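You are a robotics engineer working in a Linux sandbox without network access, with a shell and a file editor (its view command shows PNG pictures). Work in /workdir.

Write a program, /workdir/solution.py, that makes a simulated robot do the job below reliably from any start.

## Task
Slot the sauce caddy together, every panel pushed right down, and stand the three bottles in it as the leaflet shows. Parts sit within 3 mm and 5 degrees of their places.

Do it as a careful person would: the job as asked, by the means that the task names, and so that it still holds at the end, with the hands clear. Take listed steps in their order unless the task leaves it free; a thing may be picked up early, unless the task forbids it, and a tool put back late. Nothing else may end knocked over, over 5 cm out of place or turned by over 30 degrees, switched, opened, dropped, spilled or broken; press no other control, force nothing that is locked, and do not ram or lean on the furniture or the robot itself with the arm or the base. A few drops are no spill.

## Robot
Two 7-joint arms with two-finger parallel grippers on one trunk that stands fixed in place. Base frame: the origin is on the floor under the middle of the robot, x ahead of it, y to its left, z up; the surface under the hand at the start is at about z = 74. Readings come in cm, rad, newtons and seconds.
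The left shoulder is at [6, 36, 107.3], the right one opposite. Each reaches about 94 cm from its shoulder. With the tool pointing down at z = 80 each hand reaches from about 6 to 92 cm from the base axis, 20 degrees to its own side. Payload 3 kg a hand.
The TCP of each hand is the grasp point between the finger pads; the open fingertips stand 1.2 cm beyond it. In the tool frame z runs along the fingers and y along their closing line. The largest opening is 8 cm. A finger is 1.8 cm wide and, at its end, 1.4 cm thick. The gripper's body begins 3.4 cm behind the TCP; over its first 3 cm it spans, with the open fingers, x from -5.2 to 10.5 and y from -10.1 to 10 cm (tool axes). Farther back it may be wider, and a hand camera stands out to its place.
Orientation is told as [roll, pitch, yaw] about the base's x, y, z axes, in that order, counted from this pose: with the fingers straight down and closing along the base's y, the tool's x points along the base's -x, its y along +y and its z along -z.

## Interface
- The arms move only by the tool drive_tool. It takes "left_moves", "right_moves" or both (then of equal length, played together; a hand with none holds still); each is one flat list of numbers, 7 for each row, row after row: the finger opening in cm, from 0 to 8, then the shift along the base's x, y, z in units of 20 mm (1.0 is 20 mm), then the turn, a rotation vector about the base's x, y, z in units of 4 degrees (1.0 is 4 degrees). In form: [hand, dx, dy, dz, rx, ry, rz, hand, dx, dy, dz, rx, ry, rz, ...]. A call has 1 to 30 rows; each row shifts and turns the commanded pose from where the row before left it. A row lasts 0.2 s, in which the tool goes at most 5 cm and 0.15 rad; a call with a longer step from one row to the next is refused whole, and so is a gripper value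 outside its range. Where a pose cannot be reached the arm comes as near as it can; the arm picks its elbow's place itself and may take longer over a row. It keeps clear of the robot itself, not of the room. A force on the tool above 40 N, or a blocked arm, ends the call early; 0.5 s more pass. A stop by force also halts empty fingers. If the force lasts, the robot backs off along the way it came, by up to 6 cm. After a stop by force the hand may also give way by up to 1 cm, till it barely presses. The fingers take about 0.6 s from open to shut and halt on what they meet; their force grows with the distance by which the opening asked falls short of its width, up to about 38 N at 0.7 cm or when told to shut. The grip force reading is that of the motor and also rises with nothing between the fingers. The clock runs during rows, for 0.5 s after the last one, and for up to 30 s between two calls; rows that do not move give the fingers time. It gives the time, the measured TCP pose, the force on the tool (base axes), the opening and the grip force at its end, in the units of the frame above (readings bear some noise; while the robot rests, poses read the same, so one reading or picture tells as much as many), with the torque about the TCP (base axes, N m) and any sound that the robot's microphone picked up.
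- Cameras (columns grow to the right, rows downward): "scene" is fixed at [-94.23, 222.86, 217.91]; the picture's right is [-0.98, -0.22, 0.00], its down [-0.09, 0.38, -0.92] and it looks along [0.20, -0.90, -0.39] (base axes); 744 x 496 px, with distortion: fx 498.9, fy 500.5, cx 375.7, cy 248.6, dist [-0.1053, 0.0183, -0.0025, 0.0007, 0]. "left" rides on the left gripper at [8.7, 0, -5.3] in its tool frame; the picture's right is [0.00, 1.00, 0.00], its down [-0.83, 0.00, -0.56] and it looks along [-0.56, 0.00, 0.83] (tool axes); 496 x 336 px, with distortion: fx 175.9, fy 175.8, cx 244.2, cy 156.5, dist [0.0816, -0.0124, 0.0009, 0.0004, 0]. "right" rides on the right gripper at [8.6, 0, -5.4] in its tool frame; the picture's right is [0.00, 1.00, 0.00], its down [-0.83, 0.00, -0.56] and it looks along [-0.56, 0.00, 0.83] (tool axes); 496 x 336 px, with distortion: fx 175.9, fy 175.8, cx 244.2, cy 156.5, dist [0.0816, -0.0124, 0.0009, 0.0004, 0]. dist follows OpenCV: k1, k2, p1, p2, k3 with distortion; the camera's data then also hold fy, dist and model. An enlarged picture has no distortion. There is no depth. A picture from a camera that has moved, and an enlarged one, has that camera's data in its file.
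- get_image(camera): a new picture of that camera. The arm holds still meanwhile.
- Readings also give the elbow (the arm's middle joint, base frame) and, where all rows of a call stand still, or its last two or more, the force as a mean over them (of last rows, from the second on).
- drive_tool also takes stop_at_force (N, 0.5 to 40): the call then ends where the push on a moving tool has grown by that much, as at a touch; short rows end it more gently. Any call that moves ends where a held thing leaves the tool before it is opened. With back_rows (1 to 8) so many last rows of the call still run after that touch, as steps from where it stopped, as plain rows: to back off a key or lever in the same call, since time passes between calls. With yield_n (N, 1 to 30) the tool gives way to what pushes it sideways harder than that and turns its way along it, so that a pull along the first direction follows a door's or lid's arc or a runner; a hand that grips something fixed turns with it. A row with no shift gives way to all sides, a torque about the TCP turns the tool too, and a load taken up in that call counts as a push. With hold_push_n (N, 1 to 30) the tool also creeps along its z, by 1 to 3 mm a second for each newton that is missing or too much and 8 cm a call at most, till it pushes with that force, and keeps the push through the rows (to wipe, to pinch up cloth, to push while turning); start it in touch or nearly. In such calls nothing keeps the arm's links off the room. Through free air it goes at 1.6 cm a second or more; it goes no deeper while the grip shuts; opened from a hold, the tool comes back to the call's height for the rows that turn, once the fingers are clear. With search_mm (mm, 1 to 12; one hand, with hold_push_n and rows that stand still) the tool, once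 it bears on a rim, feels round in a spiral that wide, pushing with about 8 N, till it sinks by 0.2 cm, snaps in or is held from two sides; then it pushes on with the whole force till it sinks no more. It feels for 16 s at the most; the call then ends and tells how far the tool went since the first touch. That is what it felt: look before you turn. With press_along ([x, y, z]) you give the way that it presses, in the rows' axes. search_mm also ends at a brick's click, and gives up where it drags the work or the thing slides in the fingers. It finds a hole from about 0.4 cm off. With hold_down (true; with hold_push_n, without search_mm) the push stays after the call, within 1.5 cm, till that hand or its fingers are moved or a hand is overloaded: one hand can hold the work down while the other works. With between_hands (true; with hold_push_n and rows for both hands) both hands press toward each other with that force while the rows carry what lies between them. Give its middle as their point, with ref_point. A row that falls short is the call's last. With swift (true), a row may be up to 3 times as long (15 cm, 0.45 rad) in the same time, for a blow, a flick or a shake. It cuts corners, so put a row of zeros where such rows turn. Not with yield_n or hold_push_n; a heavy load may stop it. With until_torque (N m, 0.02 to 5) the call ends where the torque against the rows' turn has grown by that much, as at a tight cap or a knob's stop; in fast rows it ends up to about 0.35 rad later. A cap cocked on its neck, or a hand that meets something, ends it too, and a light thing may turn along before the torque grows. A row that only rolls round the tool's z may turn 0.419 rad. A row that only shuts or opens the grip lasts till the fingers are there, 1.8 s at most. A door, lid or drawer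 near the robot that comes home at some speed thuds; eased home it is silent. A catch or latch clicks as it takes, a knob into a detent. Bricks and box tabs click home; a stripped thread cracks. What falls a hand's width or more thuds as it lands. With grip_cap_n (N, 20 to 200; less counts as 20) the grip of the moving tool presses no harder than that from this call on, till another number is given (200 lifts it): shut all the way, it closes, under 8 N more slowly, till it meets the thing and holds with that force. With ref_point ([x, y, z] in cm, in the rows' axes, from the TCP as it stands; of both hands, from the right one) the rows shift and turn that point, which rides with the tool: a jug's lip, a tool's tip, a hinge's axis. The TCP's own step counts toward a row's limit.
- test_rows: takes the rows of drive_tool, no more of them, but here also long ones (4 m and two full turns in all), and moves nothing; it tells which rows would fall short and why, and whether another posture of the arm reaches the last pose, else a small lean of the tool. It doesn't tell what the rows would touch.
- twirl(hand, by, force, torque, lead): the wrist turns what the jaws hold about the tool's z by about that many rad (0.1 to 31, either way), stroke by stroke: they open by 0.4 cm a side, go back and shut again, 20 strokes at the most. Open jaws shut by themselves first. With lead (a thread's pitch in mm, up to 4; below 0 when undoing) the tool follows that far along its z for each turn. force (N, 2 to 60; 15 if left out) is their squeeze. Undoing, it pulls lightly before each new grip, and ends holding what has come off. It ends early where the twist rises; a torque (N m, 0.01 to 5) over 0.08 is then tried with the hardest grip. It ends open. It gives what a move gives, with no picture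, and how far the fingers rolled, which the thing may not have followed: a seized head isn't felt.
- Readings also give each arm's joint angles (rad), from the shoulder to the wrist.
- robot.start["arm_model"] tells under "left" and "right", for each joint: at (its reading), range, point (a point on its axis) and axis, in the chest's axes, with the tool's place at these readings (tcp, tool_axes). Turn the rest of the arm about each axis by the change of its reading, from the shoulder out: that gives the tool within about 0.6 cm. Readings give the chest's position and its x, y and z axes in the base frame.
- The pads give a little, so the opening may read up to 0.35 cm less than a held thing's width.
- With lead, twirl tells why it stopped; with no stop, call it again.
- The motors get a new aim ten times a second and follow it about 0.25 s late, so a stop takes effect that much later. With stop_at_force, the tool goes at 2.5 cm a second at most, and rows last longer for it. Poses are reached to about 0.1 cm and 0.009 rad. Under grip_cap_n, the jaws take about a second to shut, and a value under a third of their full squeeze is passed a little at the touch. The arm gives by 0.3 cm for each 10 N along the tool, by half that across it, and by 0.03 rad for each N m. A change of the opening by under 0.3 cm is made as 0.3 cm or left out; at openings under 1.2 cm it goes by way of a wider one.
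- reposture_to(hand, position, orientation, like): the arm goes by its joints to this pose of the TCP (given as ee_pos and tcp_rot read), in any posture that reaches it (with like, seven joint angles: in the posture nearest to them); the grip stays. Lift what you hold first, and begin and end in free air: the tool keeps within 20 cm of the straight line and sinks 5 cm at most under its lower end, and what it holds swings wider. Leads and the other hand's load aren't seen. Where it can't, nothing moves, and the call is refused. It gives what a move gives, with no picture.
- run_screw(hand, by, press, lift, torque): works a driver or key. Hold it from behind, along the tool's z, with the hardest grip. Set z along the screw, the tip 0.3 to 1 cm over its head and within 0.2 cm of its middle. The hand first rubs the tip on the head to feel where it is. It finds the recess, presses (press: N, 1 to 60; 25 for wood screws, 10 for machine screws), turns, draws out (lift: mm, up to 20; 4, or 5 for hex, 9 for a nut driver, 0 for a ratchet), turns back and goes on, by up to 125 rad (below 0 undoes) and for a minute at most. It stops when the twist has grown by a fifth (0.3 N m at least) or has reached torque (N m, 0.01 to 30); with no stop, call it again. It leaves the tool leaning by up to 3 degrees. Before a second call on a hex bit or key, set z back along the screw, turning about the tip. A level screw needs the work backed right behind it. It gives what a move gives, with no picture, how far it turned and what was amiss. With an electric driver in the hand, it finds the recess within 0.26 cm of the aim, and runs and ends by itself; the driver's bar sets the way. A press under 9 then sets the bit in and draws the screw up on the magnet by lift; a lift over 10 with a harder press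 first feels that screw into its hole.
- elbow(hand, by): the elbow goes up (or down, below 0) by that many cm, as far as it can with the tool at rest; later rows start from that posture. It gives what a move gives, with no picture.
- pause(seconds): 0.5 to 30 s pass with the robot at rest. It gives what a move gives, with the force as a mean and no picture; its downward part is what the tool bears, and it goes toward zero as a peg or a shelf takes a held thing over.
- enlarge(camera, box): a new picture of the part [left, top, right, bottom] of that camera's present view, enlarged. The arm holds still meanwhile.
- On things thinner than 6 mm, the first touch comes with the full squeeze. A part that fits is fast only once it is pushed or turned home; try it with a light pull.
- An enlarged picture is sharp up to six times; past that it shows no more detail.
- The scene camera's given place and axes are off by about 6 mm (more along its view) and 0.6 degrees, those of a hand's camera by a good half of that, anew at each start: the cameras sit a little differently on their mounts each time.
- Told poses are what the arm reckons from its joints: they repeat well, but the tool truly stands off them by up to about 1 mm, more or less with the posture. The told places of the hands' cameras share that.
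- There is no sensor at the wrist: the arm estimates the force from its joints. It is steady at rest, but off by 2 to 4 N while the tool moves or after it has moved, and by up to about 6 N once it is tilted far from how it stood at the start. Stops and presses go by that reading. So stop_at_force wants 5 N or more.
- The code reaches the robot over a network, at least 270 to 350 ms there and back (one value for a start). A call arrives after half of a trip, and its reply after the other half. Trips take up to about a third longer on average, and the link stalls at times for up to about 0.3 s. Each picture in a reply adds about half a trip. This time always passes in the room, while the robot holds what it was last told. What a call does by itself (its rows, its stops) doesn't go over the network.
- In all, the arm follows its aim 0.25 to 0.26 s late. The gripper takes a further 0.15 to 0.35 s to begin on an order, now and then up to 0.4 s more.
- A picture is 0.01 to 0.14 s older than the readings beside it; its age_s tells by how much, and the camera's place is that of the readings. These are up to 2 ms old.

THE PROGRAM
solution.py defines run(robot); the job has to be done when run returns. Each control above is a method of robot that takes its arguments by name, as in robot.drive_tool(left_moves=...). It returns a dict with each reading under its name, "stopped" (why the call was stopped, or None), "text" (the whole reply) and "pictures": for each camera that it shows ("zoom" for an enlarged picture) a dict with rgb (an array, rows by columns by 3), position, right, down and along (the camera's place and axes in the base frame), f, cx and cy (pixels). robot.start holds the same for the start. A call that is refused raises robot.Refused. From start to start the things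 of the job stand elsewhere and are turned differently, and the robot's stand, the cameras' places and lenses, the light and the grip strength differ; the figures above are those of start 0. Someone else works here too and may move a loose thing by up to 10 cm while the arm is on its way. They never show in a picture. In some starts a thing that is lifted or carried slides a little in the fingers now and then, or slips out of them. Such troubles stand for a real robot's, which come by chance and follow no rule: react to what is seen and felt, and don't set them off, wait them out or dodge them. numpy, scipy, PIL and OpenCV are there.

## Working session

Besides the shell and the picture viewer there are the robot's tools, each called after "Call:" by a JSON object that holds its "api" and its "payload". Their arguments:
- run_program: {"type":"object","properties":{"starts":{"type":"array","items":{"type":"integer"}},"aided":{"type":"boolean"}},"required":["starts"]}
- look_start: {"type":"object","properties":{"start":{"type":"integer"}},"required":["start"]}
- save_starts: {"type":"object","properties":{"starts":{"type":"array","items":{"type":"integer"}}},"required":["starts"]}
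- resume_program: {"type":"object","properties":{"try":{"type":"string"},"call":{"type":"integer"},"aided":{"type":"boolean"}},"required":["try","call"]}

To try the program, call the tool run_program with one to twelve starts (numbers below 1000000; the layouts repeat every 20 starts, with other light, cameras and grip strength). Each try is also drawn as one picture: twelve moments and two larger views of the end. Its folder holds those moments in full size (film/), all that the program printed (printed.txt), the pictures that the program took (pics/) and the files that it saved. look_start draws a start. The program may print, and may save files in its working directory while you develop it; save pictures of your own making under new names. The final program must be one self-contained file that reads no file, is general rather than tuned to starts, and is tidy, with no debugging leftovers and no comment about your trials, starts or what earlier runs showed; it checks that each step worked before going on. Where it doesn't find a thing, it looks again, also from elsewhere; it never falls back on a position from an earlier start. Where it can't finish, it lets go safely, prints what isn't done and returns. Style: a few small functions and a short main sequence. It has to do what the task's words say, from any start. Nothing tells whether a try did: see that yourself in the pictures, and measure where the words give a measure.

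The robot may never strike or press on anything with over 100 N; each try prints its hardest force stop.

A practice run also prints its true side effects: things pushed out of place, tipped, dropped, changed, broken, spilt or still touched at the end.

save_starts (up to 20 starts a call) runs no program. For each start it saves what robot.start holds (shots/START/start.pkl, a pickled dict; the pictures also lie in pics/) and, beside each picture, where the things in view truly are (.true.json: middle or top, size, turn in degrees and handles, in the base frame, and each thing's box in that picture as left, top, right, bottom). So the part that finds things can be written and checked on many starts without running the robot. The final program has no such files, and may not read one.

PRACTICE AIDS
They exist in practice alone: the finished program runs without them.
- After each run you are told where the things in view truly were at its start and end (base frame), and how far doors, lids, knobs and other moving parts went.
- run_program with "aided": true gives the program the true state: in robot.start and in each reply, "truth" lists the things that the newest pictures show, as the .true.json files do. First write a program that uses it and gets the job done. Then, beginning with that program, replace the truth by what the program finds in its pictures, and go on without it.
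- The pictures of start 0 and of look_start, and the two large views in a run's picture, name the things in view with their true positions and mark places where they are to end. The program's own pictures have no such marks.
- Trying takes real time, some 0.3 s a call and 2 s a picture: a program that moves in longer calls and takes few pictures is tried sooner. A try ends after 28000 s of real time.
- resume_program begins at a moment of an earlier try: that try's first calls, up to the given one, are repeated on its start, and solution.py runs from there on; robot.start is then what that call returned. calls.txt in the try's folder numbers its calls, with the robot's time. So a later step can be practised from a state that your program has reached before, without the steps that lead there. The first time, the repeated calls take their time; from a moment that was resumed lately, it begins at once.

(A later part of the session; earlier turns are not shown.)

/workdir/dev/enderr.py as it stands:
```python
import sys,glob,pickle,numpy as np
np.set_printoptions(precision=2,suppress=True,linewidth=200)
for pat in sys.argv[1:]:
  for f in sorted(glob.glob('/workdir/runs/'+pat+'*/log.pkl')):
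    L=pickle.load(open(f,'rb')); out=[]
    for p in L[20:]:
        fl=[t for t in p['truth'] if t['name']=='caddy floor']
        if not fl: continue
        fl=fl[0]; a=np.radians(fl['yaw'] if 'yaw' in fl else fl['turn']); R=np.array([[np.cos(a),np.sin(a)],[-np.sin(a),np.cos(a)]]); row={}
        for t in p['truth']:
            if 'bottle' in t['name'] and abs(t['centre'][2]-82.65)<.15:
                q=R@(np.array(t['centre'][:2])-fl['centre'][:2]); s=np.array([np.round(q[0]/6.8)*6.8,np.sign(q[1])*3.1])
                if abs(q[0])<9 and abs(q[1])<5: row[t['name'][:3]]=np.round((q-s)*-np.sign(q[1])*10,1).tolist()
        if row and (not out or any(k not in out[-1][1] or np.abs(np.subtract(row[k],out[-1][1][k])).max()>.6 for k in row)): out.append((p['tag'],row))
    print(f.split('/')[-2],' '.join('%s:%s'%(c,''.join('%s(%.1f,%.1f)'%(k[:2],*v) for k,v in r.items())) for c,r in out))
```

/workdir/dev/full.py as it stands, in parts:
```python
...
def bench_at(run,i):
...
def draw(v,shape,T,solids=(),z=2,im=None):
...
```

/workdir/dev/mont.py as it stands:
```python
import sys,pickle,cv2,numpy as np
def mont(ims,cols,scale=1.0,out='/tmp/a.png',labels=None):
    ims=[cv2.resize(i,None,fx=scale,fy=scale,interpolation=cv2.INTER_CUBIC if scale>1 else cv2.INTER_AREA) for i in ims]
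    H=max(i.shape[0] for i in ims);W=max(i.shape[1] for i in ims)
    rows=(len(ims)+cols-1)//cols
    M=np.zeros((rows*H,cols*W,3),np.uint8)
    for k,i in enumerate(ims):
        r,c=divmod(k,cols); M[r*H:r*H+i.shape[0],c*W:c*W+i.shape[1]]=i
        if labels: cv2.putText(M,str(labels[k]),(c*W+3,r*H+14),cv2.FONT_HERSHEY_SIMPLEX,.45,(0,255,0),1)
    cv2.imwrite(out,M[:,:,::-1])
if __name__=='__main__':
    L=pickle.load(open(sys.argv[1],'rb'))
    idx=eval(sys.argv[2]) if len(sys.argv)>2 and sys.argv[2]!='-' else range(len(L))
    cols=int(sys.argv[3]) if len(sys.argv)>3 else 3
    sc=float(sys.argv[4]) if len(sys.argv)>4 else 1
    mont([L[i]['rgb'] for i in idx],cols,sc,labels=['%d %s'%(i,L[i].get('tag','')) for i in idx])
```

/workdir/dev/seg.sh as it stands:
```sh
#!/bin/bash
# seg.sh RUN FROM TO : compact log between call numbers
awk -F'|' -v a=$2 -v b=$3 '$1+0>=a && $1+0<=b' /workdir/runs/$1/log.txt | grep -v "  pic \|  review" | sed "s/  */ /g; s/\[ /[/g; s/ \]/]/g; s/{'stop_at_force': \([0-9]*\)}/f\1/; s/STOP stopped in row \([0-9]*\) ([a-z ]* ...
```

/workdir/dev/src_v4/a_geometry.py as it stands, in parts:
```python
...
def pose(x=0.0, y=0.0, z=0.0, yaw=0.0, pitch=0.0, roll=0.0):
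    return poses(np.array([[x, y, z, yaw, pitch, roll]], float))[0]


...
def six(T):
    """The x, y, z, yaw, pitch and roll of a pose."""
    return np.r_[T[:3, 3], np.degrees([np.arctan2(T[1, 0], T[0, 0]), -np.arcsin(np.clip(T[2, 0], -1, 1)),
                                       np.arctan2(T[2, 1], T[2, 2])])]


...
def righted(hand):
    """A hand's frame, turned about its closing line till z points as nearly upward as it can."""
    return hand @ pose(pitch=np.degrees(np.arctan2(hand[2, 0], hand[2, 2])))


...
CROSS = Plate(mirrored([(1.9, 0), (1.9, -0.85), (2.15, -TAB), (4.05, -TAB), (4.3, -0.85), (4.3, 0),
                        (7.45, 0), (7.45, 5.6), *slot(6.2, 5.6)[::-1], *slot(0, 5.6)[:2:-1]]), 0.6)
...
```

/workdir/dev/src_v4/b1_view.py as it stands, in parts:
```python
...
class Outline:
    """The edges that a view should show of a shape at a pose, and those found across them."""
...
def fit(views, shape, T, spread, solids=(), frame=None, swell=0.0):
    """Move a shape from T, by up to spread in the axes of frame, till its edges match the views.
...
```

Call:
{"api": "run_program", "payload": {"starts": [56,57,58,59,60,61], "aided": true}}

```text
start 56: the program ran to its end; ended at 719 s after 357 calls; force stops 0; side effects: none; picture: runs/028_start56/film.png
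truly, at the start (base frame, cm): caddy floor middle [49.9, -14.1, 74.7], turned -99.0 degrees; end panel middle [36.9, 20.4, 78.2], turned -88.0 degrees; divider panel middle [37.1, 11.2, 78.2], turned -88.0 degrees; divider panel middle [37.2, 6.6, 78.2], turned -88.0 degrees; end panel middle [37.0, 15.8, 78.2], turned -88.0 degrees; side rail middle [36.4, -41.6, 77.7], turned -90.0 degrees; side rail middle [42.4, -41.6, 77.7], turned -90.0 degrees; handle panel middle [50.4, -41.6, 81.5], turned -90.0 degrees; ketchup bottle middle [58.4, 4.3, 82.1], turned 178.0 degrees; mustard bottle middle [69.3, 25.9, 76.4], turned 92.0 degrees; mayonnaise bottle middle [54.5, 13.9, 82.1], turned -88.0 degrees; sauce caddy leaflet middle [75.2, -13.5, 87.3], turned -91.0 degrees; caddy divider board middle [43.5, 13.6, 75.4], turned -88.0 degrees; caddy rail board middle [46.4, -41.6, 75.2], turned -90.0 degrees
truly, at the end (base frame, cm): caddy floor middle [43.6, -13.0, 74.7], turned -99.0 degrees; end panel middle [42.1, -23.1, 77.6], turned -99.0 degrees; divider panel middle [44.2, -9.7, 77.6], turned -99.0 degrees; divider panel middle [43.1, -16.4, 77.6], turned -99.0 degrees; end panel middle [45.2, -3.0, 77.6], turned -99.0 degrees; side rail middle [49.8, -14.0, 78.2], turned -99.0 degrees; side rail middle [46.7, -39.9, 76.0], turned -87.0 degrees; handle panel middle [43.6, -13.1, 82.0], turned -99.0 degrees; ketchup bottle middle [58.5, 4.3, 82.1], turned 178.0 degrees; mustard bottle middle [69.3, 25.9, 76.4], turned 92.0 degrees; mayonnaise bottle middle [54.5, 13.8, 82.1], turned -88.0 degrees; caddy rail board middle [46.6, -41.5, 75.2], turned -90.0 degrees
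Setback: the caddy is no longer where it was.
Setback: the caddy is no longer where it was.
Setback: the side rail is no longer where it was.
Setback: the right hand was stopped on its way.
Setback: no grip on the side rail leaves the hand room.
Setback: no grip on the side rail leaves the hand room.
Setback: no grip on the side rail leaves the hand room.
Setback: no grip on the side rail leaves the hand room.
Setback: no grip on the side rail leaves the hand room.
Setback: no grip on the side rail leaves the hand room.
Setback: no grip on the side rail leaves the hand room.
Stopped: eight tries at the side rail failed. Not done: side rail, ketchup bottle, mustard bottle, mayonnaise bottle

start 57: the program ran to its end; ended at 507 s after 259 calls; force stops 8, the hardest at 49 N; side effects: none; picture: runs/028_start57/film.png
truly, at the start (base frame, cm): caddy floor middle [54.1, -12.3, 74.7], turned -13.0 degrees; end panel middle [48.5, 33.0, 78.2], turned -91.0 degrees; divider panel middle [48.3, 23.8, 78.2], turned -91.0 degrees; divider panel middle [48.2, 19.2, 78.2], turned -91.0 degrees; end panel middle [48.4, 28.4, 78.2], turned -91.0 degrees; side rail middle [51.6, -41.1, 77.7], turned -86.0 degrees; side rail middle [57.6, -40.7, 77.7], turned -86.0 degrees; handle panel middle [65.6, -40.2, 81.5], turned -86.0 degrees; ketchup bottle middle [65.3, 15.1, 82.1], turned 26.0 degrees; mustard bottle middle [68.0, 33.7, 82.1], turned 80.0 degrees; mayonnaise bottle middle [65.9, 25.7, 82.1], turned -91.0 degrees; caddy divider board middle [54.9, 26.0, 75.4], turned -91.0 degrees; caddy rail board middle [61.6, -40.5, 75.2], turned -86.0 degrees; sauce caddy leaflet middle [90.4, 0.7, 87.3], turned -88.0 degrees
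truly, at the end (base frame, cm): caddy floor middle [54.1, -12.0, 74.7], turned -13.0 degrees; divider panel middle [48.3, 23.8, 78.2], turned -91.0 degrees; divider panel middle [69.1, -14.2, 77.3], turned -13.0 degrees; side rail middle [51.6, -41.1, 77.7], turned -86.0 degrees; side rail middle [57.6, -40.7, 77.7], turned -86.0 degrees; handle panel middle [65.6, -40.2, 81.5], turned -86.0 degrees; ketchup bottle middle [65.3, 15.1, 82.1], turned 26.0 degrees; mustard bottle middle [68.0, 33.7, 82.1], turned 80.0 degrees; mayonnaise bottle middle [65.9, 25.7, 82.1], turned -91.0 degrees; caddy rail board middle [61.6, -40.5, 75.2], turned -86.0 degrees; caddy divider board middle [54.9, 26.0, 75.4], turned -91.0 degrees
truly, parts that move: dehumidifier fan turns from 0 (shut) to 360 (open) degrees: -0 at the start, -0 to -0 on the way, -0 at the end
Setback: the caddy is no longer where it was.
The left arm keeps its posture: it found no way there; nothing moved
The left arm keeps its posture: it found no way there; nothing moved
Setback: the left hand was stopped on its way.
Setback: the left hand was stopped on its way.
Setback: the divider panel does not go in.
Setback: the right hand was stopped on its way.
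Setback: the right hand was stopped on its way.
Setback: the right hand was stopped on its way.
Setback: the right hand was stopped on its way.
Stopped: eight tries at the divider panel failed. Not done: divider panel, divider panel, end panel, end panel, handle panel, side rail, side rail, ketchup bottle, mustard bottle, mayonnaise bottle

start 58: the program ran to its end; ended at 1219 s after 488 calls; force stops 0; side effects: sc yellow on the floor; picture: runs/028_start58/film.png
truly, at the start (base frame, cm): caddy floor middle [68.9, -16.1, 74.7], turned -86.0 degrees; end panel middle [56.2, 21.4, 78.2], turned -92.0 degrees; divider panel middle [55.9, 12.2, 78.2], turned -92.0 degrees; divider panel middle [55.7, 7.6, 78.2], turned -92.0 degrees; end panel middle [56.0, 16.8, 78.2], turned -92.0 degrees; side rail middle [57.3, -45.7, 77.7], turned -94.0 degrees; side rail middle [63.2, -46.1, 77.7], turned -94.0 degrees; handle panel middle [71.2, -46.7, 81.5], turned -94.0 degrees; ketchup bottle middle [77.7, 6.0, 82.1], turned -91.0 degrees; mustard bottle middle [74.2, 24.4, 82.1], turned -13.0 degrees; mayonnaise bottle middle [73.4, 13.8, 82.1], turned -92.0 degrees; caddy divider board middle [62.4, 14.2, 75.4], turned -92.0 degrees; caddy rail board middle [67.2, -46.4, 75.2], turned -94.0 degrees
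truly, at the end (base frame, cm): caddy floor middle [63.3, -16.2, 74.7], turned -86.0 degrees; end panel middle [64.0, -26.3, 77.6], turned -86.0 degrees; divider panel middle [63.1, -12.8, 77.6], turned -86.0 degrees; divider panel middle [63.5, -19.5, 77.6], turned -86.0 degrees; end panel middle [62.6, -6.0, 77.6], turned -86.0 degrees; side rail middle [57.1, -16.6, 78.2], turned -86.0 degrees; side rail middle [69.5, -15.7, 78.2], turned -86.0 degrees; handle panel middle [63.3, -16.1, 82.0], turned -86.0 degrees; ketchup bottle middle [59.6, -9.7, 82.6], turned -57.0 degrees; mustard bottle middle [76.1, 84.2, 2.4], turned 0.0 degrees; mayonnaise bottle middle [73.4, 13.8, 82.1], turned -92.0 degrees; caddy rail board middle [67.1, -46.4, 75.2], turned -94.0 degrees
truly, parts that move: dehumidifier fan turns from 0 (shut) to 360 (open) degrees: -0 at the start, -0 to -0 on the way, -0 at the end
Setback: the caddy is no longer where it was.
Setback: the divider panel is not felt to be right down.
Setback: the side rail is no longer where it was.
Setback: the mustard bottle is no longer where it was.
Setback: the caddy is no longer where it was.
Setback: the caddy's floor is not to be seen.
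Setback: the caddy's floor is not to be seen.
Setback: the caddy's floor is not to be seen.
Setback: the caddy's floor is not to be seen.
Setback: the caddy's floor is not to be seen.
Setback: the caddy's floor is not to be seen.
Stopped: eight tries at the mustard bottle failed. Not done: ketchup bottle, mustard bottle, mayonnaise bottle

start 59: the program ran to its end; ended at 995 s after 473 calls; force stops 0; side effects: none; picture: runs/028_start59/film.png
truly, at the start (base frame, cm): caddy floor middle [57.9, -11.9, 74.7], turned -78.0 degrees; end panel middle [47.2, 24.6, 78.2], turned -86.0 degrees; divider panel middle [47.8, 15.5, 78.2], turned -86.0 degrees; divider panel middle [48.2, 10.9, 78.2], turned -86.0 degrees; end panel middle [47.5, 20.1, 78.2], turned -86.0 degrees; side rail middle [46.8, -40.9, 77.7], turned -86.0 degrees; side rail middle [52.8, -40.5, 77.7], turned -86.0 degrees; handle panel middle [60.7, -40.0, 81.5], turned -86.0 degrees; ketchup bottle middle [65.7, 11.6, 82.1], turned -86.0 degrees; mustard bottle middle [63.4, 28.1, 82.1], turned -66.0 degrees; mayonnaise bottle middle [65.1, 19.0, 82.1], turned -86.0 degrees; caddy divider board middle [54.2, 18.2, 75.4], turned -86.0 degrees; caddy rail board middle [56.8, -40.3, 75.2], turned -86.0 degrees; sauce caddy leaflet middle [86.3, -8.6, 87.3], turned -89.0 degrees
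truly, at the end (base frame, cm): caddy floor middle [58.1, -12.0, 74.7], turned -78.0 degrees; end panel middle [55.9, -2.0, 77.6], turned -78.0 degrees; divider panel middle [57.4, -8.6, 77.6], turned -78.0 degrees; divider panel middle [58.8, -15.3, 77.6], turned -78.0 degrees; end panel middle [60.3, -21.9, 77.6], turned -78.0 degrees; side rail middle [64.1, -10.6, 78.2], turned -78.0 degrees; side rail middle [52.0, -13.3, 78.2], turned -78.0 degrees; handle panel middle [58.1, -11.9, 82.0], turned -78.0 degrees; ketchup bottle middle [53.7, -6.0, 82.6], turned -118.0 degrees; mustard bottle middle [55.1, -12.7, 82.6], turned 0.0 degrees; mayonnaise bottle middle [56.6, -19.1, 82.6], turned -122.0 degrees; caddy rail board middle [56.8, -40.3, 75.2], turned -86.0 degrees
truly, parts that move: dehumidifier fan turns from 0 (shut) to 360 (open) degrees: -0 at the start, -0 to -0 on the way, -0 at the end
Setback: the divider panel is no longer where it was.
Setback: the caddy is no longer where it was.
Setback: the caddy is no longer where it was.
Setback: the caddy is no longer where it was.
Setback: the mayonnaise bottle is no longer where it was.
Setback: the mustard bottle stands 2 mm off its place.
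Setback: the mustard bottle stands 2 mm off its place.

start 60: the program ran to its end; ended at 1242 s after 524 calls; force stops 2, the hardest at 40 N; side effects: none; picture: runs/028_start60/film.png
truly, at the start (base frame, cm): caddy floor middle [63.0, -0.5, 74.7], turned 14.0 degrees; end panel middle [51.0, 32.4, 78.2], turned -86.0 degrees; divider panel middle [51.6, 23.2, 78.2], turned -86.0 degrees; divider panel middle [51.9, 18.6, 78.2], turned -86.0 degrees; end panel middle [51.3, 27.8, 78.2], turned -86.0 degrees; side rail middle [50.6, -29.5, 77.7], turned -117.0 degrees; side rail middle [56.0, -32.2, 77.7], turned -117.0 degrees; handle panel middle [63.1, -35.8, 81.5], turned -117.0 degrees; ketchup bottle middle [66.8, 17.2, 82.1], turned 51.0 degrees; mustard bottle middle [71.0, 49.0, 76.4], turned 5.0 degrees; mayonnaise bottle middle [68.9, 26.7, 82.1], turned -86.0 degrees; caddy divider board middle [58.0, 25.9, 75.4], turned -86.0 degrees; caddy rail board middle [59.5, -34.0, 75.2], turned -117.0 degrees; sauce caddy leaflet middle [91.3, -6.9, 87.3], turned -97.0 degrees
truly, at the end (base frame, cm): caddy floor middle [62.8, -0.5, 74.7], turned 14.0 degrees; end panel middle [52.9, -3.0, 77.6], turned -166.0 degrees; divider panel middle [59.5, -1.4, 77.6], turned -166.0 degrees; divider panel middle [66.1, 0.3, 77.6], turned -166.0 degrees; end panel middle [72.7, 2.0, 77.7], turned -166.0 degrees; side rail middle [61.4, 5.5, 78.2], turned -166.0 degrees; side rail middle [64.3, -6.6, 78.2], turned -166.0 degrees; handle panel middle [62.8, -0.5, 82.0], turned -166.0 degrees; ketchup bottle middle [68.6, 4.2, 82.6], turned 19.0 degrees; mustard bottle middle [62.1, 2.5, 82.6], turned 177.0 degrees; mayonnaise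 bottle middle [47.2, 48.0, 81.2], turned -56.0 degrees; caddy rail board middle [59.5, -34.0, 75.2], turned -117.0 degrees; caddy divider board middle [58.0, 26.1, 75.4], turned -86.0 degrees; dehumidifier fan middle [73.0, -79.0, 91.0], turned to -0.0 degrees (shut 0.0, open 360.0)
truly, parts that move: dehumidifier fan turns from 0 (shut) to 360 (open) degrees: -0 at the start, -0 to -0 on the way, -0 at the end
Setback: the caddy is no longer where it was.
Setback: the caddy is no longer where it was.
Setback: the side rail is no longer where it was.
Setback: the mayonnaise bottle is no longer where it was.
Setback: the caddy is no longer where it was.
Setback: the caddy's floor is not to be seen.
Setback: the caddy's floor is not to be seen.
Setback: the caddy's floor is not to be seen.
Setback: the caddy's floor is not to be seen.
Setback: the caddy's floor is not to be seen.
Setback: the caddy's floor is not to be seen.
Stopped: eight tries at the mayonnaise bottle failed. Not done: ketchup bottle, mustard bottle, mayonnaise bottle

start 61: the program ran to its end; ended at 1101 s after 517 calls; force stops 0; side effects: none; picture: runs/028_start61/film.png
truly, at the start (base frame, cm): caddy floor middle [57.8, -9.7, 74.7], turned -92.0 degrees; end panel middle [46.5, 26.4, 78.2], turned -94.0 degrees; divider panel middle [45.8, 17.2, 78.2], turned -94.0 degrees; divider panel middle [45.5, 12.7, 78.2], turned -94.0 degrees; end panel middle [46.2, 21.8, 78.2], turned -94.0 degrees; side rail middle [48.3, -40.6, 77.7], turned -85.0 degrees; side rail middle [54.3, -40.1, 77.7], turned -85.0 degrees; handle panel middle [62.3, -39.4, 81.5], turned -85.0 degrees; ketchup bottle middle [61.8, 8.2, 82.1], turned 97.0 degrees; mustard bottle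 middle [59.7, 25.9, 82.1], turned -82.0 degrees; mayonnaise bottle middle [63.5, 18.3, 82.1], turned -94.0 degrees; caddy divider board middle [52.5, 19.1, 75.4], turned -94.0 degrees; caddy rail board middle [58.3, -39.8, 75.2], turned -85.0 degrees; sauce caddy leaflet middle [88.5, -4.9, 87.3], turned -101.0 degrees
truly, at the end (base frame, cm): caddy floor middle [58.0, -9.8, 74.7], turned -92.0 degrees; end panel middle [57.6, -20.0, 77.6], turned -92.0 degrees; divider panel middle [58.1, -6.4, 77.6], turned -92.0 degrees; divider panel middle [57.8, -13.2, 77.6], turned -92.0 degrees; end panel middle [58.4, 0.4, 77.6], turned -92.0 degrees; side rail middle [64.2, -10.0, 78.2], turned -92.0 degrees; side rail middle [51.8, -9.6, 78.2], turned -92.0 degrees; handle panel middle [58.0, -9.8, 82.0], turned -92.0 degrees; ketchup bottle middle [55.2, -3.0, 82.6], turned 111.0 degrees; mustard bottle middle [54.9, -9.7, 82.6], turned -53.0 degrees; mayonnaise bottle middle [54.7, -16.4, 82.6], turned -126.0 degrees; caddy rail board middle [58.1, -39.8, 75.2], turned -86.0 degrees
Setback: the caddy is no longer where it was.
Setback: the left hand was stopped on its way.
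Setback: the caddy is no longer where it was.
Setback: the side rail is no longer where it was.
Setback: the ketchup bottle stands 3 mm off its place.
Setback: the mustard bottle is no longer where it was.
Setback: the caddy is no longer where it was.
Setback: the mayonnaise bottle stands 3 mm off its place.
```

```bash
cd /workdir; python3 dev/digest.py 028 | sed 's/^ f:han[^|]*|/|/'; python3 dev/enderr.py 028
```

```text
##### 028_start56
| div f:mus(62,26,76 t90 0.75 e0.3) MOVED@101( carry , 0) [-5 1 6] !103[caddy is no longer where it was] fc0.91 room | end room | han MOVED@228( carry , 4) [-4 7 -2] !230[caddy is no longer where it was] fc0.72 | sid MOVED@254( take , 5) [-3 -8 17] !256[rail is no longer where it was] f:sid(36,-42,75 t0 0.83 e0.1) r7 SLIP@317 f:sid(44,-40,75 t72 0.82 e0.1) !342[no grip on rail leaves hand room] !344[no grip on rail leaves hand room] !346[no grip on rail leaves hand room] !348[no grip on rail leaves hand room] !350[no grip on rail leaves hand room] !352[no grip on rail leaves hand room] !354[no grip on rail leaves hand room] real 1121 s cpu 262 s
##### 028_start57
| div h@72(0.72 e1.5 #9) MOVED@73( carry , 0) [1 6 -0] h@75(0.78 e1.4 #1) !75[caddy is no longer where it was] fc0.9 h@88(0.86 e1.4 #0) h@92(0.62 e1.8 #2) L1.94 h@102(0.72 e1.8 #0) L2.21 h@111(0.73 e2.4 #1) L2.5 h@121(0.7 e2.4 #0) L2.53 h@131(0.71 e2.4 #0) FORCE@132 h@137(0.74 e2.3 #0) h@139(0.66 e2.4 #0) FORCE@141 h@146(0.73 e2.5 #2) h@148(0.83 e3.0 #1) L2.43 h@158(0.71 e2.9 #1) FORCE@162 L2.55 h@168(0.79 e3.0 #0) FORCE@172 L2.57 h@178(0.8 e3.0 #0) L2.54 h@188(0.77 e3.0 #0) L2.51 !196[divider does not go in] h@200(0.63 e3.0 #0) MEET h@204(0.74 e3.1 #1) h@215(0.62 e3.4 #5) UNW h@220(0.58 e5.6 #9) h@222(0.63 e2.8 #4) FORCE@224 h@229(0.78 e2.5 #1) h@231(0.68 e2.7 #1) FORCE@233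 h@238(0.71 e2.3 #1) FORCE@239 h@244(0.68 e2.1 #1) h@248(0.61 e2.1 #1) FORCE@249 ASIDE@252 real 852 s cpu 108 s
##### 028_start58
| div MOVED@75( carry , 0) [-2 3 2] !77[caddy is no longer where it was] fc0.87 room room MOVED@130( press , 1) [-5 2 9] proud [-0.94 -1.] !137[divider is not felt to be right do] fc0.73 f:div(63,-13,75 t0 0.68 e0.1 seated) | end | han | sid MOVED@280( take , 6) [-3 -8 4] !282[rail is no longer where it was] f:sid(57,-46,75 t0 0.82 e0.1) | ket 0.20 | mus l6 MOVED@353( take , 8) [0 5 1] !355[mustard is no longer where it was] f:mus(74,25,75 t0 0.83 e0.1) l6 MOVED@387( carry , 8) [0 -3 -11] !389[caddy is no longer where it was] fc0.36 fc0.37 !404[caddy's floor is not to be seen] fc0.34 fc0.36 !419[caddy's floor is not to be seen] fc0.35 fc0.37 !433[caddy's floor is not to be seen] fc0.35 fc0.38 !447[caddy's floor is not to be seen] fc0.36 fc0.36 !461[caddy's floor is not to be seen] fc0.35 fc0.38 !478[caddy's floor is not to be seen] ASIDE@482 real 1746 s cpu 478 s
##### 028_start59
| div MOVED@64( take , 0) [2 6 15] !66[divider is no longer where it was] f:div(48,11,76 t0 0.75 e0.1) MOVED@97( carry , 0) [0 -9 -1] !99[caddy is no longer where it was] fc0.83 MOVED@137( carry , 1) [7 -1 -8] !139[caddy is no longer where it was] fc0.74 | end | han h@238(0.57 e0.3 #5) | sid | ket MOVED@320( carry , 7) [4 0 -7] !322[caddy is no longer where it was] fc0.66 0.08 | mus l6 0.20 | may MOVED@368( take , 9) [-7 2 7] !370[mayonnaise is no longer where it w] f:may(65,19,75 t0 0.83 e0.1) 0.15 | ket 0.08 | mus 0.21 !415[mustard stands 2 mm off its place] l8 0.21 !438[mustard stands 2 mm off its place] l10 UNW 0.10 | ket 0.07 | may UNW 0.13 real 1404 s cpu 244 s
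##### 028_start60
| div f:mus(72,42,76 t90 0.71 e0.1) MOVED@103( carry , 0) [-2 -2 -18] !105[caddy is no longer where it was] fc0.91 FORCE@129 | end | han | sid MOVED@247( carry , 5) [4 -8 -7] !249[caddy is no longer where it was] fc0.7 FORCE@272 MOVED@277( take , 6) [-2 6 9] !279[rail is no longer where it was] f:sid(51,-30,75 t0 0.81 e0.0) | ket 0.16 | mus l8 l5 0.02 | may MOVED@391( take , 9) [-8 -2 18] !393[mayonnaise is no longer where it w] f:may(69,27,75 t0 0.81 e0.1) MOVED@424( carry , 9) [-2 -3 -5] !426[caddy is no longer where it was] fc0.35 fc0.35 !441[caddy's floor is not to be seen] fc0.35 fc0.31 !455[caddy's floor is not to be seen] fc0.34 fc0.33 !469[caddy's floor is not to be seen] fc0.35 fc0.33 !483[caddy's floor is not to be seen] fc0.37 fc0.33 !498[caddy's floor is not to be seen] fc0.37 fc0.32 !514[caddy's floor is not to be seen] ASIDE@518 real 1909 s cpu 512 s
##### 028_start61
| div MOVED@73( carry , 0) [4 6 -12] !75[caddy is no longer where it was] SLIP@78 fc0.82 f:div(69,-7,75 t94 0.73 e0.2) r13 MEET MOVED@166( carry , 1) [3 0 17] !168[caddy is no longer where it was] fc0.78 | end | han | sid MOVED@275( take , 5) [4 -3 -7] !277[rail is no longer where it was] f:sid(48,-41,75 t0 0.86 e0.1) | ket 0.25 !376[ketchup stands 3 mm off its place] 0.17 | mus l6 MOVED@400( take , 8) [-0 -4 -5] !402[mustard is no longer where it was] f:mus(60,26,75 t0 0.78 e0.2) l6 MOVED@433( carry , 8) [3 -0 13] !435[caddy is no longer where it was] UNW fc0.34 fc0.72 0.02 | may 0.28 !487[mayonnaise stands 3 mm off its pla] 0.14 | ket 0.19 | mus 0.02 real 1535 s cpu 327 s
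028_start56 
028_start57 
028_start58 c352:ke(0.6,-1.4)
028_start59 c344:ke(0.2,0.4) c367:ke(0.2,0.4)mu(1.4,-1.0) c411:ke(0.2,0.4)mu(1.4,-1.0)ma(-1.7,1.6) c438:ke(0.2,0.4)mu(-0.9,2.6)ma(-1.7,1.6) c463:ke(0.2,0.4)mu(0.6,0.2)ma(-1.7,1.6)
028_start60 c350:ke(0.4,-0.6) c390:ke(0.4,-0.6)mu(-0.5,0.2)
028_start61 c376:ke(-2.0,1.5) c399:ke(1.0,0.6) c466:ke(1.0,0.6)mu(0.1,-0.0) c487:ke(1.0,0.6)mu(0.1,-0.0)ma(-2.9,0.3) c510:ke(1.0,0.6)mu(0.1,-0.0)ma(-0.9,0.3)
```

```bash
cd /workdir; dev/seg.sh 028_start60 120 131 200; echo; dev/seg.sh 028_start60 264 274 200; echo; dev/seg.sh 028_start57 63 112 200
```

```text
120|242 held [-0.02 0.05 -4.33 0.11 0.08 -0.02] 0.78 true [0. -0.11 -0.01] t0 0
120|242 floor [63.08 -0.51 74.63 -165.57 -0. 0.] 0.86
121|244 l 1 [59.83 -1.42 81.32] [-75.92 -0.17 0.4] F [0.4, 0.3, -0.3] w 0.61 40.1 
121|244 aim [59.74 -1.38 79.66 -75.68 -0.08 0.02] off [0.07 0.11 1.66 -0.24 -0.1 0.38]
122|246 l 10 f7 [59.82 -1.52 80.84] [-75.92 -0.17 0.4] F [1.0, -0.2, 0.7] w 0.61 40.3 TOUCH4
123|250 l 17 [59.71 -1.5 80.51] [-75.8 -0.17 0.29] F [0.7, -1.0, -1.7] w 0.61 39.7 
124|253 l 8 f9 [59.72 -1.49 79.75] [-75.92 -0.23 0.29] F [-0.2, 0.5, 0.9] w 0.61 39.7 TOUCH8
124|253 left 0.59
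125|255 l 4 [59.72 -1.49 79.75] [-75.8 -0.23 0.29] F [0.1, 0.2, 0.4] w 1.8 0.0 
126|256 l 3 [59.73 -1.47 83.68] [-75.8 -0.29 0.29] F [1.0, -1.2, -0.6] w 1.8 0.1 
127|258 l 4 [59.77 -1.44 83.72] [-75.8 -0.23 0.29] F [0.6, -1.4, -0.2] w 0.0 30.8 
128|260 l 3 [60.54 -4.36 82.88] [-75.29 0.11 -0.29] F [2.2, -0.8, 0.3] w 0.0 30.8 
129|262 l 9 f14 [60.62 -4.34 82.28] [-75.29 0. -0.17] F [0.6, 0.1, 1.1] w 0.0 0.1 STOP stopped in row 5 (left hand): the force on the tool passed its limit at 40 N (the readings 
130|263 l 1 [60.58 -4.32 84.06] [-75.29 0. -0.17] F [3.3, -0.8, -0.6] w 0.0 0.0 
131|264 l 4 [59.04 1.7 82.92] [-75.29 0. -0.11] F [-0.1, -1.4, 0.2] w 0.0 0.0 

264|515 r 1 [56.21 -8.74 87.12] [13.69 -14.73 -0.11] F [-0.4, -1.5, 1.7] w 0.61 40.1 
265|515 held [6.9 -0.01 -6.62 0.2 14.78 0.12] 0.88 true [0.03 0.02 -0.06] t1 0
265|515 floor [62.81 -0.54 74.69 -165.82 -0. 0.] 0.78
266|518 r 1 [56.24 -8.7 86.09] [13.69 -14.73 -0.11] F [0.0, 0.0, 1.8] w 0.61 39.4 
266|518 aim [56.21 -8.55 80.03 14.01 -14.78 -0.07] off [-0.02 -0.2 6.05 -0.33 0.06 -0.05]
267|522 r 17 f7 [56.19 -8.63 81.21] [13.98 -14.78 -0.11] F [0.4, 2.1, 1.9] w 0.61 39.8 
267|522 left -0.02
268|524 r 4 [56.22 -8.66 81.21] [13.98 -14.78 -0.11] F [0.0, -0.6, 0.8] w 1.8 0.1 
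269|526 r 3 [55.22 -8.95 85.03] [13.98 -14.78 -0.11] F [0.2, -1.0, 0.4] w 1.8 0.1 
270|528 r 4 [55.21 -8.93 85.03] [13.98 -14.78 -0.11] F [-0.3, -1.1, 0.2] w 0.0 31.2 
271|530 r 8 [54.45 -9.2 84.17] [14.09 0.17 0.11] F [-1.9, -1.3, 3.1] w 0.0 30.8 
272|533 r 12 f14 [54.48 -9.19 82.25] [14.09 0.11 0.11] F [0.3, -0.4, 3.4] w 0.99 1.5 STOP stopped in row 8 (right hand): the force on the tool passed its limit at 40 N (the reading 
273|534 r 1 [54.41 -9.15 84.1] [14.09 0.11 0.] F [0.6, -0.8, 1.8] w 0.0 0.1 
274|537 r 12 [74.2 -4.08 84.16] [14.09 0.11 0.11] F [0.6, 0.1, 1.3] w 0.0 0.1 

63|117 plan divider panel left 0.44 grip [0. 0. 4.3 0. -0. 0.] pick [48.27 19.3 80.21 -1.4 -0. 0.] place [57.51 -12.98 79.61 -103.27 -0. 0.] 120 107
64|145 l 7 [48.37 19.38 92.59] [-1.38 0.11 -0.23] F [0.7, 0.9, -0.1] w 2.62 0.1 
65|145 pick view [48.27 19.25 75.91 -1.48 -0. 0.] 0.81 true [-0.07 -0.05 0.04] t0
66|148 l 4 [48.32 19.26 84.32] [-1.38 0.11 -0.23] F [1.3, 2.1, 0.4] w 2.62 0.1 
67|148 pick view [48.27 19.25 75.91 -1.51 -0. 0.] 0.79 true [-0.07 -0.05 0.04] t0
68|151 l 4 f8 [48.31 19.24 81.15] [-1.38 0.11 -0.23] F [-0.2, 1.3, -0.4] w 2.62 0.0 
69|153 l 5 f6 [48.41 19.31 80.16] [-1.38 0.11 -0.23] F [-1.6, 0.6, -1.3] w 2.62 0.1 
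70|155 l 4 [48.4 19.3 80.17] [-1.38 0.11 -0.23] F [-1.6, 0.4, -1.1] w 0.6 22.9 
71|156 l 2 [48.35 19.31 83.19] [-1.38 0.11 -0.23] F [-1.1, 1.8, -1.0] w 0.6 23.3 
72|156 held [-2.31 0.05 -2.11 1.16 39.68 0.02] 0.72 true [0.7 -0.1 -1.51] t0 9
72|156 seat 2.9
73|156 MOVED ('carry', 0) [1.44 6.86 -0.99]
73|156 carry [85. 85. 84. 84. 84. 84. 84. 84. 83. 83. 83. 83. 83.]
74|165 l 20 [58.92 -6.56 82.68] [-105.71 -39.82 0.97] F [-1.0, 2.6, -2.1] w 0.6 23.0 
75|165 held [-2.32 0.04 -2.27 0.92 44.09 -0.01] 0.78 true [-0.43 -1.43 -0.55] t40 1
75|165 floor [56.05 -4.89 74.6 -14.96 -0. 0.] 0.42
75|165 TROUBLE the caddy is no longer where it was
75|165 ===== divider panel
76|167 l 4 [58.9 -6.59 82.69] [-105.6 -39.76 0.92] F [-0.6, 2.6, -2.0] w 0.6 23.6 
77|168 r 1 [44.1 -49.98 107.98] [-0.11 0. 0.] F [-0.6, 1.4, 0.3] w 8.0 0.1 
78|174 l 24 [44.06 50.02 107.78] [0.11 -0.11 0.11] F [0.5, 0.7, -0.4] w 0.6 22.9 
80|178 r 13 [47.08 -14.01 106.06] [-0.11 4.87 0.11] F [-0.7, -0.5, 0.4] w 8.0 0.0 
83|181 r 7 [51.05 -0. 106.04] [-0.11 4.87 0.11] F [-0.7, -1.3, 0.5] w 8.0 0.1 
84|181 find_caddy [54.09 -12.28 74.6 -13.33 -0. 0.] 0.9
85|190 r 17 [44.01 -50.04 108.02] [0.17 0.17 0.11] F [-1.3, 1.3, 0.5] w 8.0 0.0 
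85|190 seat 4.81
86|190 carry [108. 107. 105. 104. 102. 100. 99. 97. 96. 94. 93. 91. 88. 87. 85.]
87|197 l 24 [57.29 -13.13 83.99] [-104.79 -44.18 0.92] F [1.2, 1.8, -2.0] w 0.6 22.7 
88|197 held [-2.29 0.02 -2.24 1.05 44.09 0.07] 0.86 true [-0.49 -1.39 -0.49] t44 0
88|197 floor [54.2 -12.24 74.6 -13.24 -0. 0.] 0.77
89|199 l 1 [57.36 -13.45 81.8] [-105.42 -44.4 1.6] F [-0.3, -5.8, 10.6] w 0.58 22.7 
90|200 l 1 [57.61 -12.74 80.87] [-104.34 -43.6 0.63] F [1.0, -2.4, 5.8] w 0.6 22.8 
91|201 l 1 [57.46 -12.99 80.87] [-104.22 -43.89 0.4] F [1.3, 1.9, 1.4] w 0.6 22.9 
92|201 held [-2.77 0. -2.44 1.03 42.73 0.] 0.62 true [-0.49 -1.8 0.51] t18 2
92|201 floor [54.24 -11.97 74.59 -12.79 -0. 0.] 0.85
93|204 l 1 [57.37 -13.11 80.84] [-104.22 -42.8 0.97] F [0.2, 1.8, 6.8] w 0.6 23.0 
94|205 l 1 [57.41 -13.19 80.81] [-104.11 -42.74 0.92] F [-2.4, 0.1, 13.7] w 0.6 22.9 
95|206 l 1 [57.41 -13.17 80.82] [-104.34 -42.91 1.15] F [-2.5, -0.9, 17.7] w 0.6 22.7 
95|206 aim [57.42 -13.08 78.96 -104.19 -42.73 0.95] off [0.1 0.02 1.86 -0.01 -0.19 0.14]
96|208 l 10 f7 [57.44 -13.01 80.39] [-104.28 -42.74 1.09] F [-0.2, -0.2, -0.9] w 0.6 22.9 TOUCH3
97|212 l 17 [57.41 -12.89 80.39] [-104.39 -42.57 1.2] F [-0.9, 0.2, 4.6] w 0.6 22.9 
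98|214 l 9 f9 [57.44 -12.89 80.4] [-104.39 -42.69 1.2] F [0.2, 0.9, -0.8] w 0.6 23.1 TOUCH4
99|220 l 29 [57.3 -12.94 80.39] [-103.99 -42.57 0.8] F [-1.6, 2.4, 5.7] w 0.6 23.0 
100|222 l 9 f9 [57.34 -12.94 80.4] [-104.28 -42.8 0.97] F [0.8, 1.0, 0.0] w 0.6 22.8 TOUCH4
100|222 left 1.94
101|224 l 1 [57.44 -13.19 81.48] [-104.34 -42.91 1.03] F [0.4, 1.2, -2.3] w 0.6 23.0 
102|224 held [-2.57 -0. -2.22 0.99 42.73 -0.03] 0.72 true [-0.49 -1.83 0.28] t12 0
102|224 floor [54.24 -11.96 74.59 -12.91 -0. 0.] 0.77
103|225 l 1 [57.51 -13.22 80.4] [-104.39 -42.8 1.2] F [0.8, 0.9, 4.1] w 0.6 23.2 
104|226 l 1 [57.47 -13.12 80.41] [-104.68 -42.91 1.49] F [2.4, -1.0, 7.9] w 0.6 22.6 
104|226 aim [57.42 -13.08 78.67 -104.29 -42.73 0.96] off [0.04 0.08 1.74 -0.03 -0.2 0.38]
105|228 l 10 f7 [57.44 -13.1 80.4] [-104.74 -42.63 1.6] F [1.6, 0.8, 0.2] w 0.6 23.3 TOUCH3
106|232 l 17 [57.35 -12.99 80.39] [-104.22 -42.63 0.97] F [-0.1, 1.7, 5.0] w 0.6 22.9 
107|233 l 9 f9 [57.39 -12.98 80.39] [-104.34 -42.69 0.97] F [0.6, 1.7, -0.2] w 0.6 22.8 TOUCH3
108|240 l 29 [57.34 -13.02 80.38] [-104.11 -42.51 0.69] F [-2.1, 3.4, 5.5] w 0.6 22.5 
109|241 l 9 f9 [57.32 -13.03 80.38] [-104.11 -42.4 0.8] F [0.2, 2.0, -1.0] w 0.6 23.3 TOUCH3
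109|241 left 2.21
110|242 l 1 [57.42 -13.12 81.3] [-104.22 -42.8 1.09] F [-0.4, 1.8, -4.5] w 0.6 22.8 
111|242 held [-2.73 -0. -1.64 0.43 42.32 -0.43] 0.73 true [-0.59 -2.43 -0.03] t12 1
111|242 floor [54.25 -11.97 74.6 -12.91 -0. 0.] 0.78
112|244 l 1 [57.43 -13.56 80.39] [-104.11 -42.51 1.09] F [-0.3, 3.6, 9.2] w 0.6 23.0 
```

```bash
cd /workdir; grep "  pic " runs/028_start57/log.txt | awk -F'|' '$1>=70 && $1<=95'; cat > /tmp/h.py <<'E'
exec(open('/workdir/dev/full.py').read())
b,V=bench_at('028_start57',21); ims=[]
idx=[i for i,v in enumerate(V) if v.p['tag'] in ('c72','c75','c88')]
held0=V[idx[0]].p['state']['arms']['left']['held']; print(six(held0))
for i in idx:
    view=V[i]; frame=righted(view.hand)
    for slide,swing,play in [(0,0,0),(0,0,.8),(1.2,0,.3),(0,12,.8),(0,26,.8),(0,45,.8),(0,-45,.8)]:
        T = frame @ pose(z=-slide, pitch=swing) @ inv(frame) @ view.hand @ held0
        T, share = fit([view], CROSS, T, (play, 0.1, 0.8, 0.5, 10 * play, 0.05), frame=frame, swell=0.05)
        print(i,slide,swing,play,round(share,2),len(Outline(view,CROSS,T,[],4).points),six(inv(view.hand)@T))
        if (slide,swing,play) in [(0,0,0),(0,45,.8)]: ims.append(draw(view,CROSS,T)[:,330:650])
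mont(ims,6)
E
python3 /tmp/h.py; cat dev/holds.py | head -40; cat dev/holdset.py | head -40
```

```text
72|156   pic 22 left
75|165   pic 23 left
81|178   pic 24 right
84|181   pic 25 right
88|197   pic 26 left
92|201   pic 27 left
[-0.13  0.02 -4.26 -0.14 -0.11  0.23]
22 0 0 0 0.62 155 [-0.13  0.11 -4.25  0.09 -0.11  0.23]
22 0 0 0.8 0.63 153 [-0.15  0.1  -4.23  0.05 -0.1   0.23]
22 1.2 0 0.3 0.66 146 [ 0.05  0.09 -4.27 -0.3  -1.4   0.2 ]
22 0 12 0.8 0.61 170 [ 0.31  0.15 -4.58  0.59  2.59  0.18]
22 0 26 0.8 0.73 116 [-1.73  0.08 -3.95  1.22 29.8   0.23]
22 0 45 0.8 0.8 88 [-2.31  0.05 -2.11  1.16 39.77  0.02]
22 0 -45 0.8 0.6 130 [  3.1    0.16  -1.24   0.6  -58.4    0.39]
23 0 0 0 0.77 157 [-0.11  0.11 -4.24  0.19 -0.11  0.46]
23 0 0 0.8 0.81 160 [-0.14  0.14 -4.22  0.51 -0.04  0.78]
23 1.2 0 0.3 0.56 174 [-0.62  0.14 -4.51  0.53 -0.68  0.78]
23 0 12 0.8 0.72 161 [-0.34  0.11 -3.92  0.66  6.22  0.81]
23 0 26 0.8 0.81 116 [-2.13  0.1  -4.55  0.92 31.76  0.91]
23 0 45 0.8 0.82 109 [-2.27  0.09 -3.87  1.16 39.12  0.88]
23 0 -45 0.8 0.61 128 [  3.59   0.14  -2.77  -0.17 -49.44   0.96]
26 0 0 0 0.84 160 [-0.11  0.12 -4.24  0.35 -0.11  0.65]
26 0 0 0.8 0.83 161 [-0.16  0.12 -4.23  0.38  0.2   0.74]
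26 1.2 0 0.3 0.63 174 [-0.46  0.14 -4.59  0.38 -1.56  0.71]
26 0 12 0.8 0.7 161 [-0.37  0.11 -3.92  0.35  6.29  0.58]
26 0 26 0.8 0.61 163 [-0.97  0.12 -3.74  0.51 18.62  0.62]
26 0 45 0.8 0.76 66 [-2.78  0.04 -3.02  0.75 46.37  0.71]
26 0 -45 0.8 0.62 129 [  2.67   0.1   -2.15  -0.1  -41.56   0.66]
import re,sys,glob,numpy as np
for f in sorted(glob.glob('/workdir/runs/'+sys.argv[1]+'*/log.txt')):
    prev=None
    for l in open(f):
        if '=====' in l: name=l.split('=====')[1].strip()[:7]
        if ' plan ' in l or 'meeting' in l: prev=None
        m=re.search(r'held \[([^\]]*)\] (\S+) true (?:\[([^\]]*)\] t(\d+))?',l)
        if m:
            h=np.array(m[1].split(),float); t=np.array(m[3].split(),float) if m[3] else np.zeros(3)
            flag=prev is not None and (np.abs(h-prev)[:3].max()>.45 or abs(h[4]-prev[4])>2.5)
            if flag or float(m[2])<.6 or np.abs(t).max()>.45: print(f.split('/')[-2][4:],l.split()[0],name,'prev',None if prev is None else prev[[0,2,4]],'now',h[[0,2,4]],m[2],'err',t,m[4])
            prev=h
# builds /tmp/holds.pkl: sequences of pictures of held parts, with the pose known before the grip
exec(open('/workdir/dev/full.py').read())
out=[]
for d in sorted(sum([glob.glob('/workdir/runs/'+p+'*/log.txt') for p in sys.argv[1:]],[])):
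    run=d.split('/')[-2]; L=pickle.load(open(d[:-3]+'pkl','rb')); seq=None; pic=None; pv=None
    for l in open(d):
        m=re.search(r'=====\s(.*)',l)
        if m: name=m[1].strip()
        m=re.search(r'  pic (\d+)',l)
        if m: pic=int(m[1])
        m=re.search(r'pick view \[([^\]]*)\]',l)
        if m: pv=pose(*np.array(m[1].split(),float)); seq=None
        m=re.search(r'held \[([^\]]*)\] (\S+)',l)
        if m:
            if seq is None or seq['hand']!=L[pic]['hand']: seq=dict(run=run,name=name,pre=pv,hand=L[pic]['hand'],pics=[],est=[]); out.append(seq); pv=None
            seq['pics'].append(L[pic]); seq['est'].append((pose(*np.array(m[1].split(),float)),float(m[2])))
pickle.dump(out,open('/tmp/holds.pkl','wb')); print(len(out))
CZ={'di':2.25,'en':2.25,'si':2.8,'ha':6.6}
for s in out:
    cz=CZ.get(s['name'][:2],7.25); rows=[]
    for p,(H,sh) in zip(s['pics'],s['est']):
        st=p['st']; h=s['hand']; M=pose(*st[h+'_ee_pos'],*np.degrees(st[h+'_tcp_rot'])[::-1]); c=apply(M@H,[(0,0,cz)])[0]
        T=[t for t in p['truth'] if t['name']==s['name']]
        if T: t=min(T,key=lambda t:norm(c-t['centre'])); rows.append(np.r_[apply(inv(M),[t['centre']])[0],st[h+'_grip_width']])
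    rows=np.array(rows)
    if len(rows)>1 and np.abs(rows-rows[0])[:,[0,2]].max()>.28: print(s['run'][4:],s['pics'][0]['tag'],s['name'][:7],' '.join(str(r[[0,2,3]]) for r in rows[:5]))
```

View /tmp/a.png

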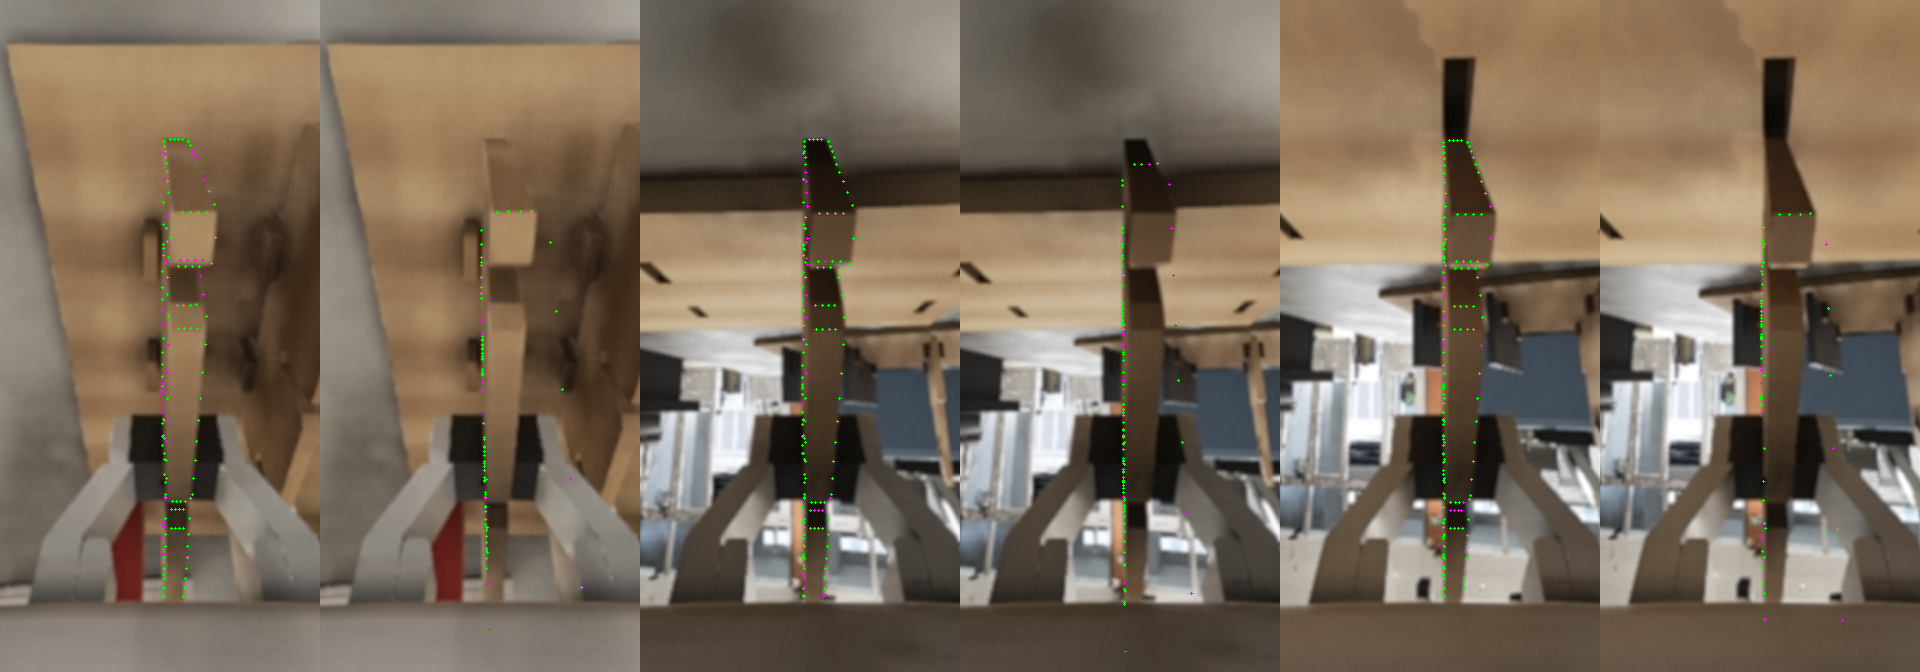

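```bash
cd /workdir; ls runs | cut -c1-3 | uniq -c | tr '\n' ' '; du -sh runs; df -h /workdir /tmp | tail -2; free -g | head -2; time python3 dev/holdset.py 018 019 020 021 022 023 027 028 2>&1 | cut -c1-200
```

```text
      1 002       1 003       1 004       1 005       1 006       1 007       1 008       1 009       1 010       2 011       3 012       1 013       1 014       1 015       4 016       8 017      12 018       1 019       1 020      11 021      10 022       8 023       1 024       1 025       1 026       6 027       6 028 5.1G	runs
/dev/vda        252G  6.7G   75G   9% /
/dev/vda        252G  6.7G   75G   9% /
               total        used        free      shared  buff/cache   available
Mem:               3           0           3           0           0           3
498
start11 c242 side ra [ 7.71 -3.94  0.61] [ 7.65 -3.93  0.61] [ 7.63 -3.97  0.61] [ 7.82 -3.66  0.61]
start12 c322 ketchup [ 0.06 -4.86  3.73] [ 0.13 -5.38  3.7 ] [ 0.1  -5.37  3.7 ]
start12 c406 ketchup [ 0.14 -4.73  3.7 ] [ 0.16 -5.03  3.7 ] [ 0.15 -5.07  3.7 ]
start14 c401 ketchup [ 0.13 -4.75  3.64] [ 1.71 -4.54  3.64] [ 0.89 -4.74  3.64] [ 0.95 -4.66  3.64] [ 0.97 -5.11  3.64]
start2 c156 end pan [ 0.13 -1.87  0.61] [-0.02 -4.44  0.53] [ 0.18 -4.26  0.53] [ 0.04 -4.02  0.53] [-0.01 -4.    0.53]
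start6 c434 ketchup [ 4.01 -2.17  3.78] [ 3.71 -2.82  3.78]
start43 c340 side ra [ 7.95 -0.15  5.52] [ 7.99 -0.27  5.52] [ 7.81 -0.65  5.52]
start41 c472 mustard [-1.27 -4.57  3.72] [-1.28 -4.75  3.72] [-1.37 -5.12  3.72]
start57 c72 divider [-0.15 -1.89  0.6 ] [-0.1  -1.97  0.6 ] [-0.16 -1.92  0.6 ] [ 0.31 -1.64  0.6 ] [ 0.39 -1.57  0.6 ]
start57 c215 divider [ 1.23 -4.13  0.54] [ 1.06 -4.18  0.55] [-2.47 -2.59  0.55] [-2.11 -2.32  0.55] [-2.04 -2.32  0.55]
start61 c499 mayonna [ 0.13 -4.78  3.67] [ 0.03 -5.13  3.7 ] [ 0.03 -5.05  3.67]
real	0m3.919s
user	0m1.513s
sys	0m2.414s
```

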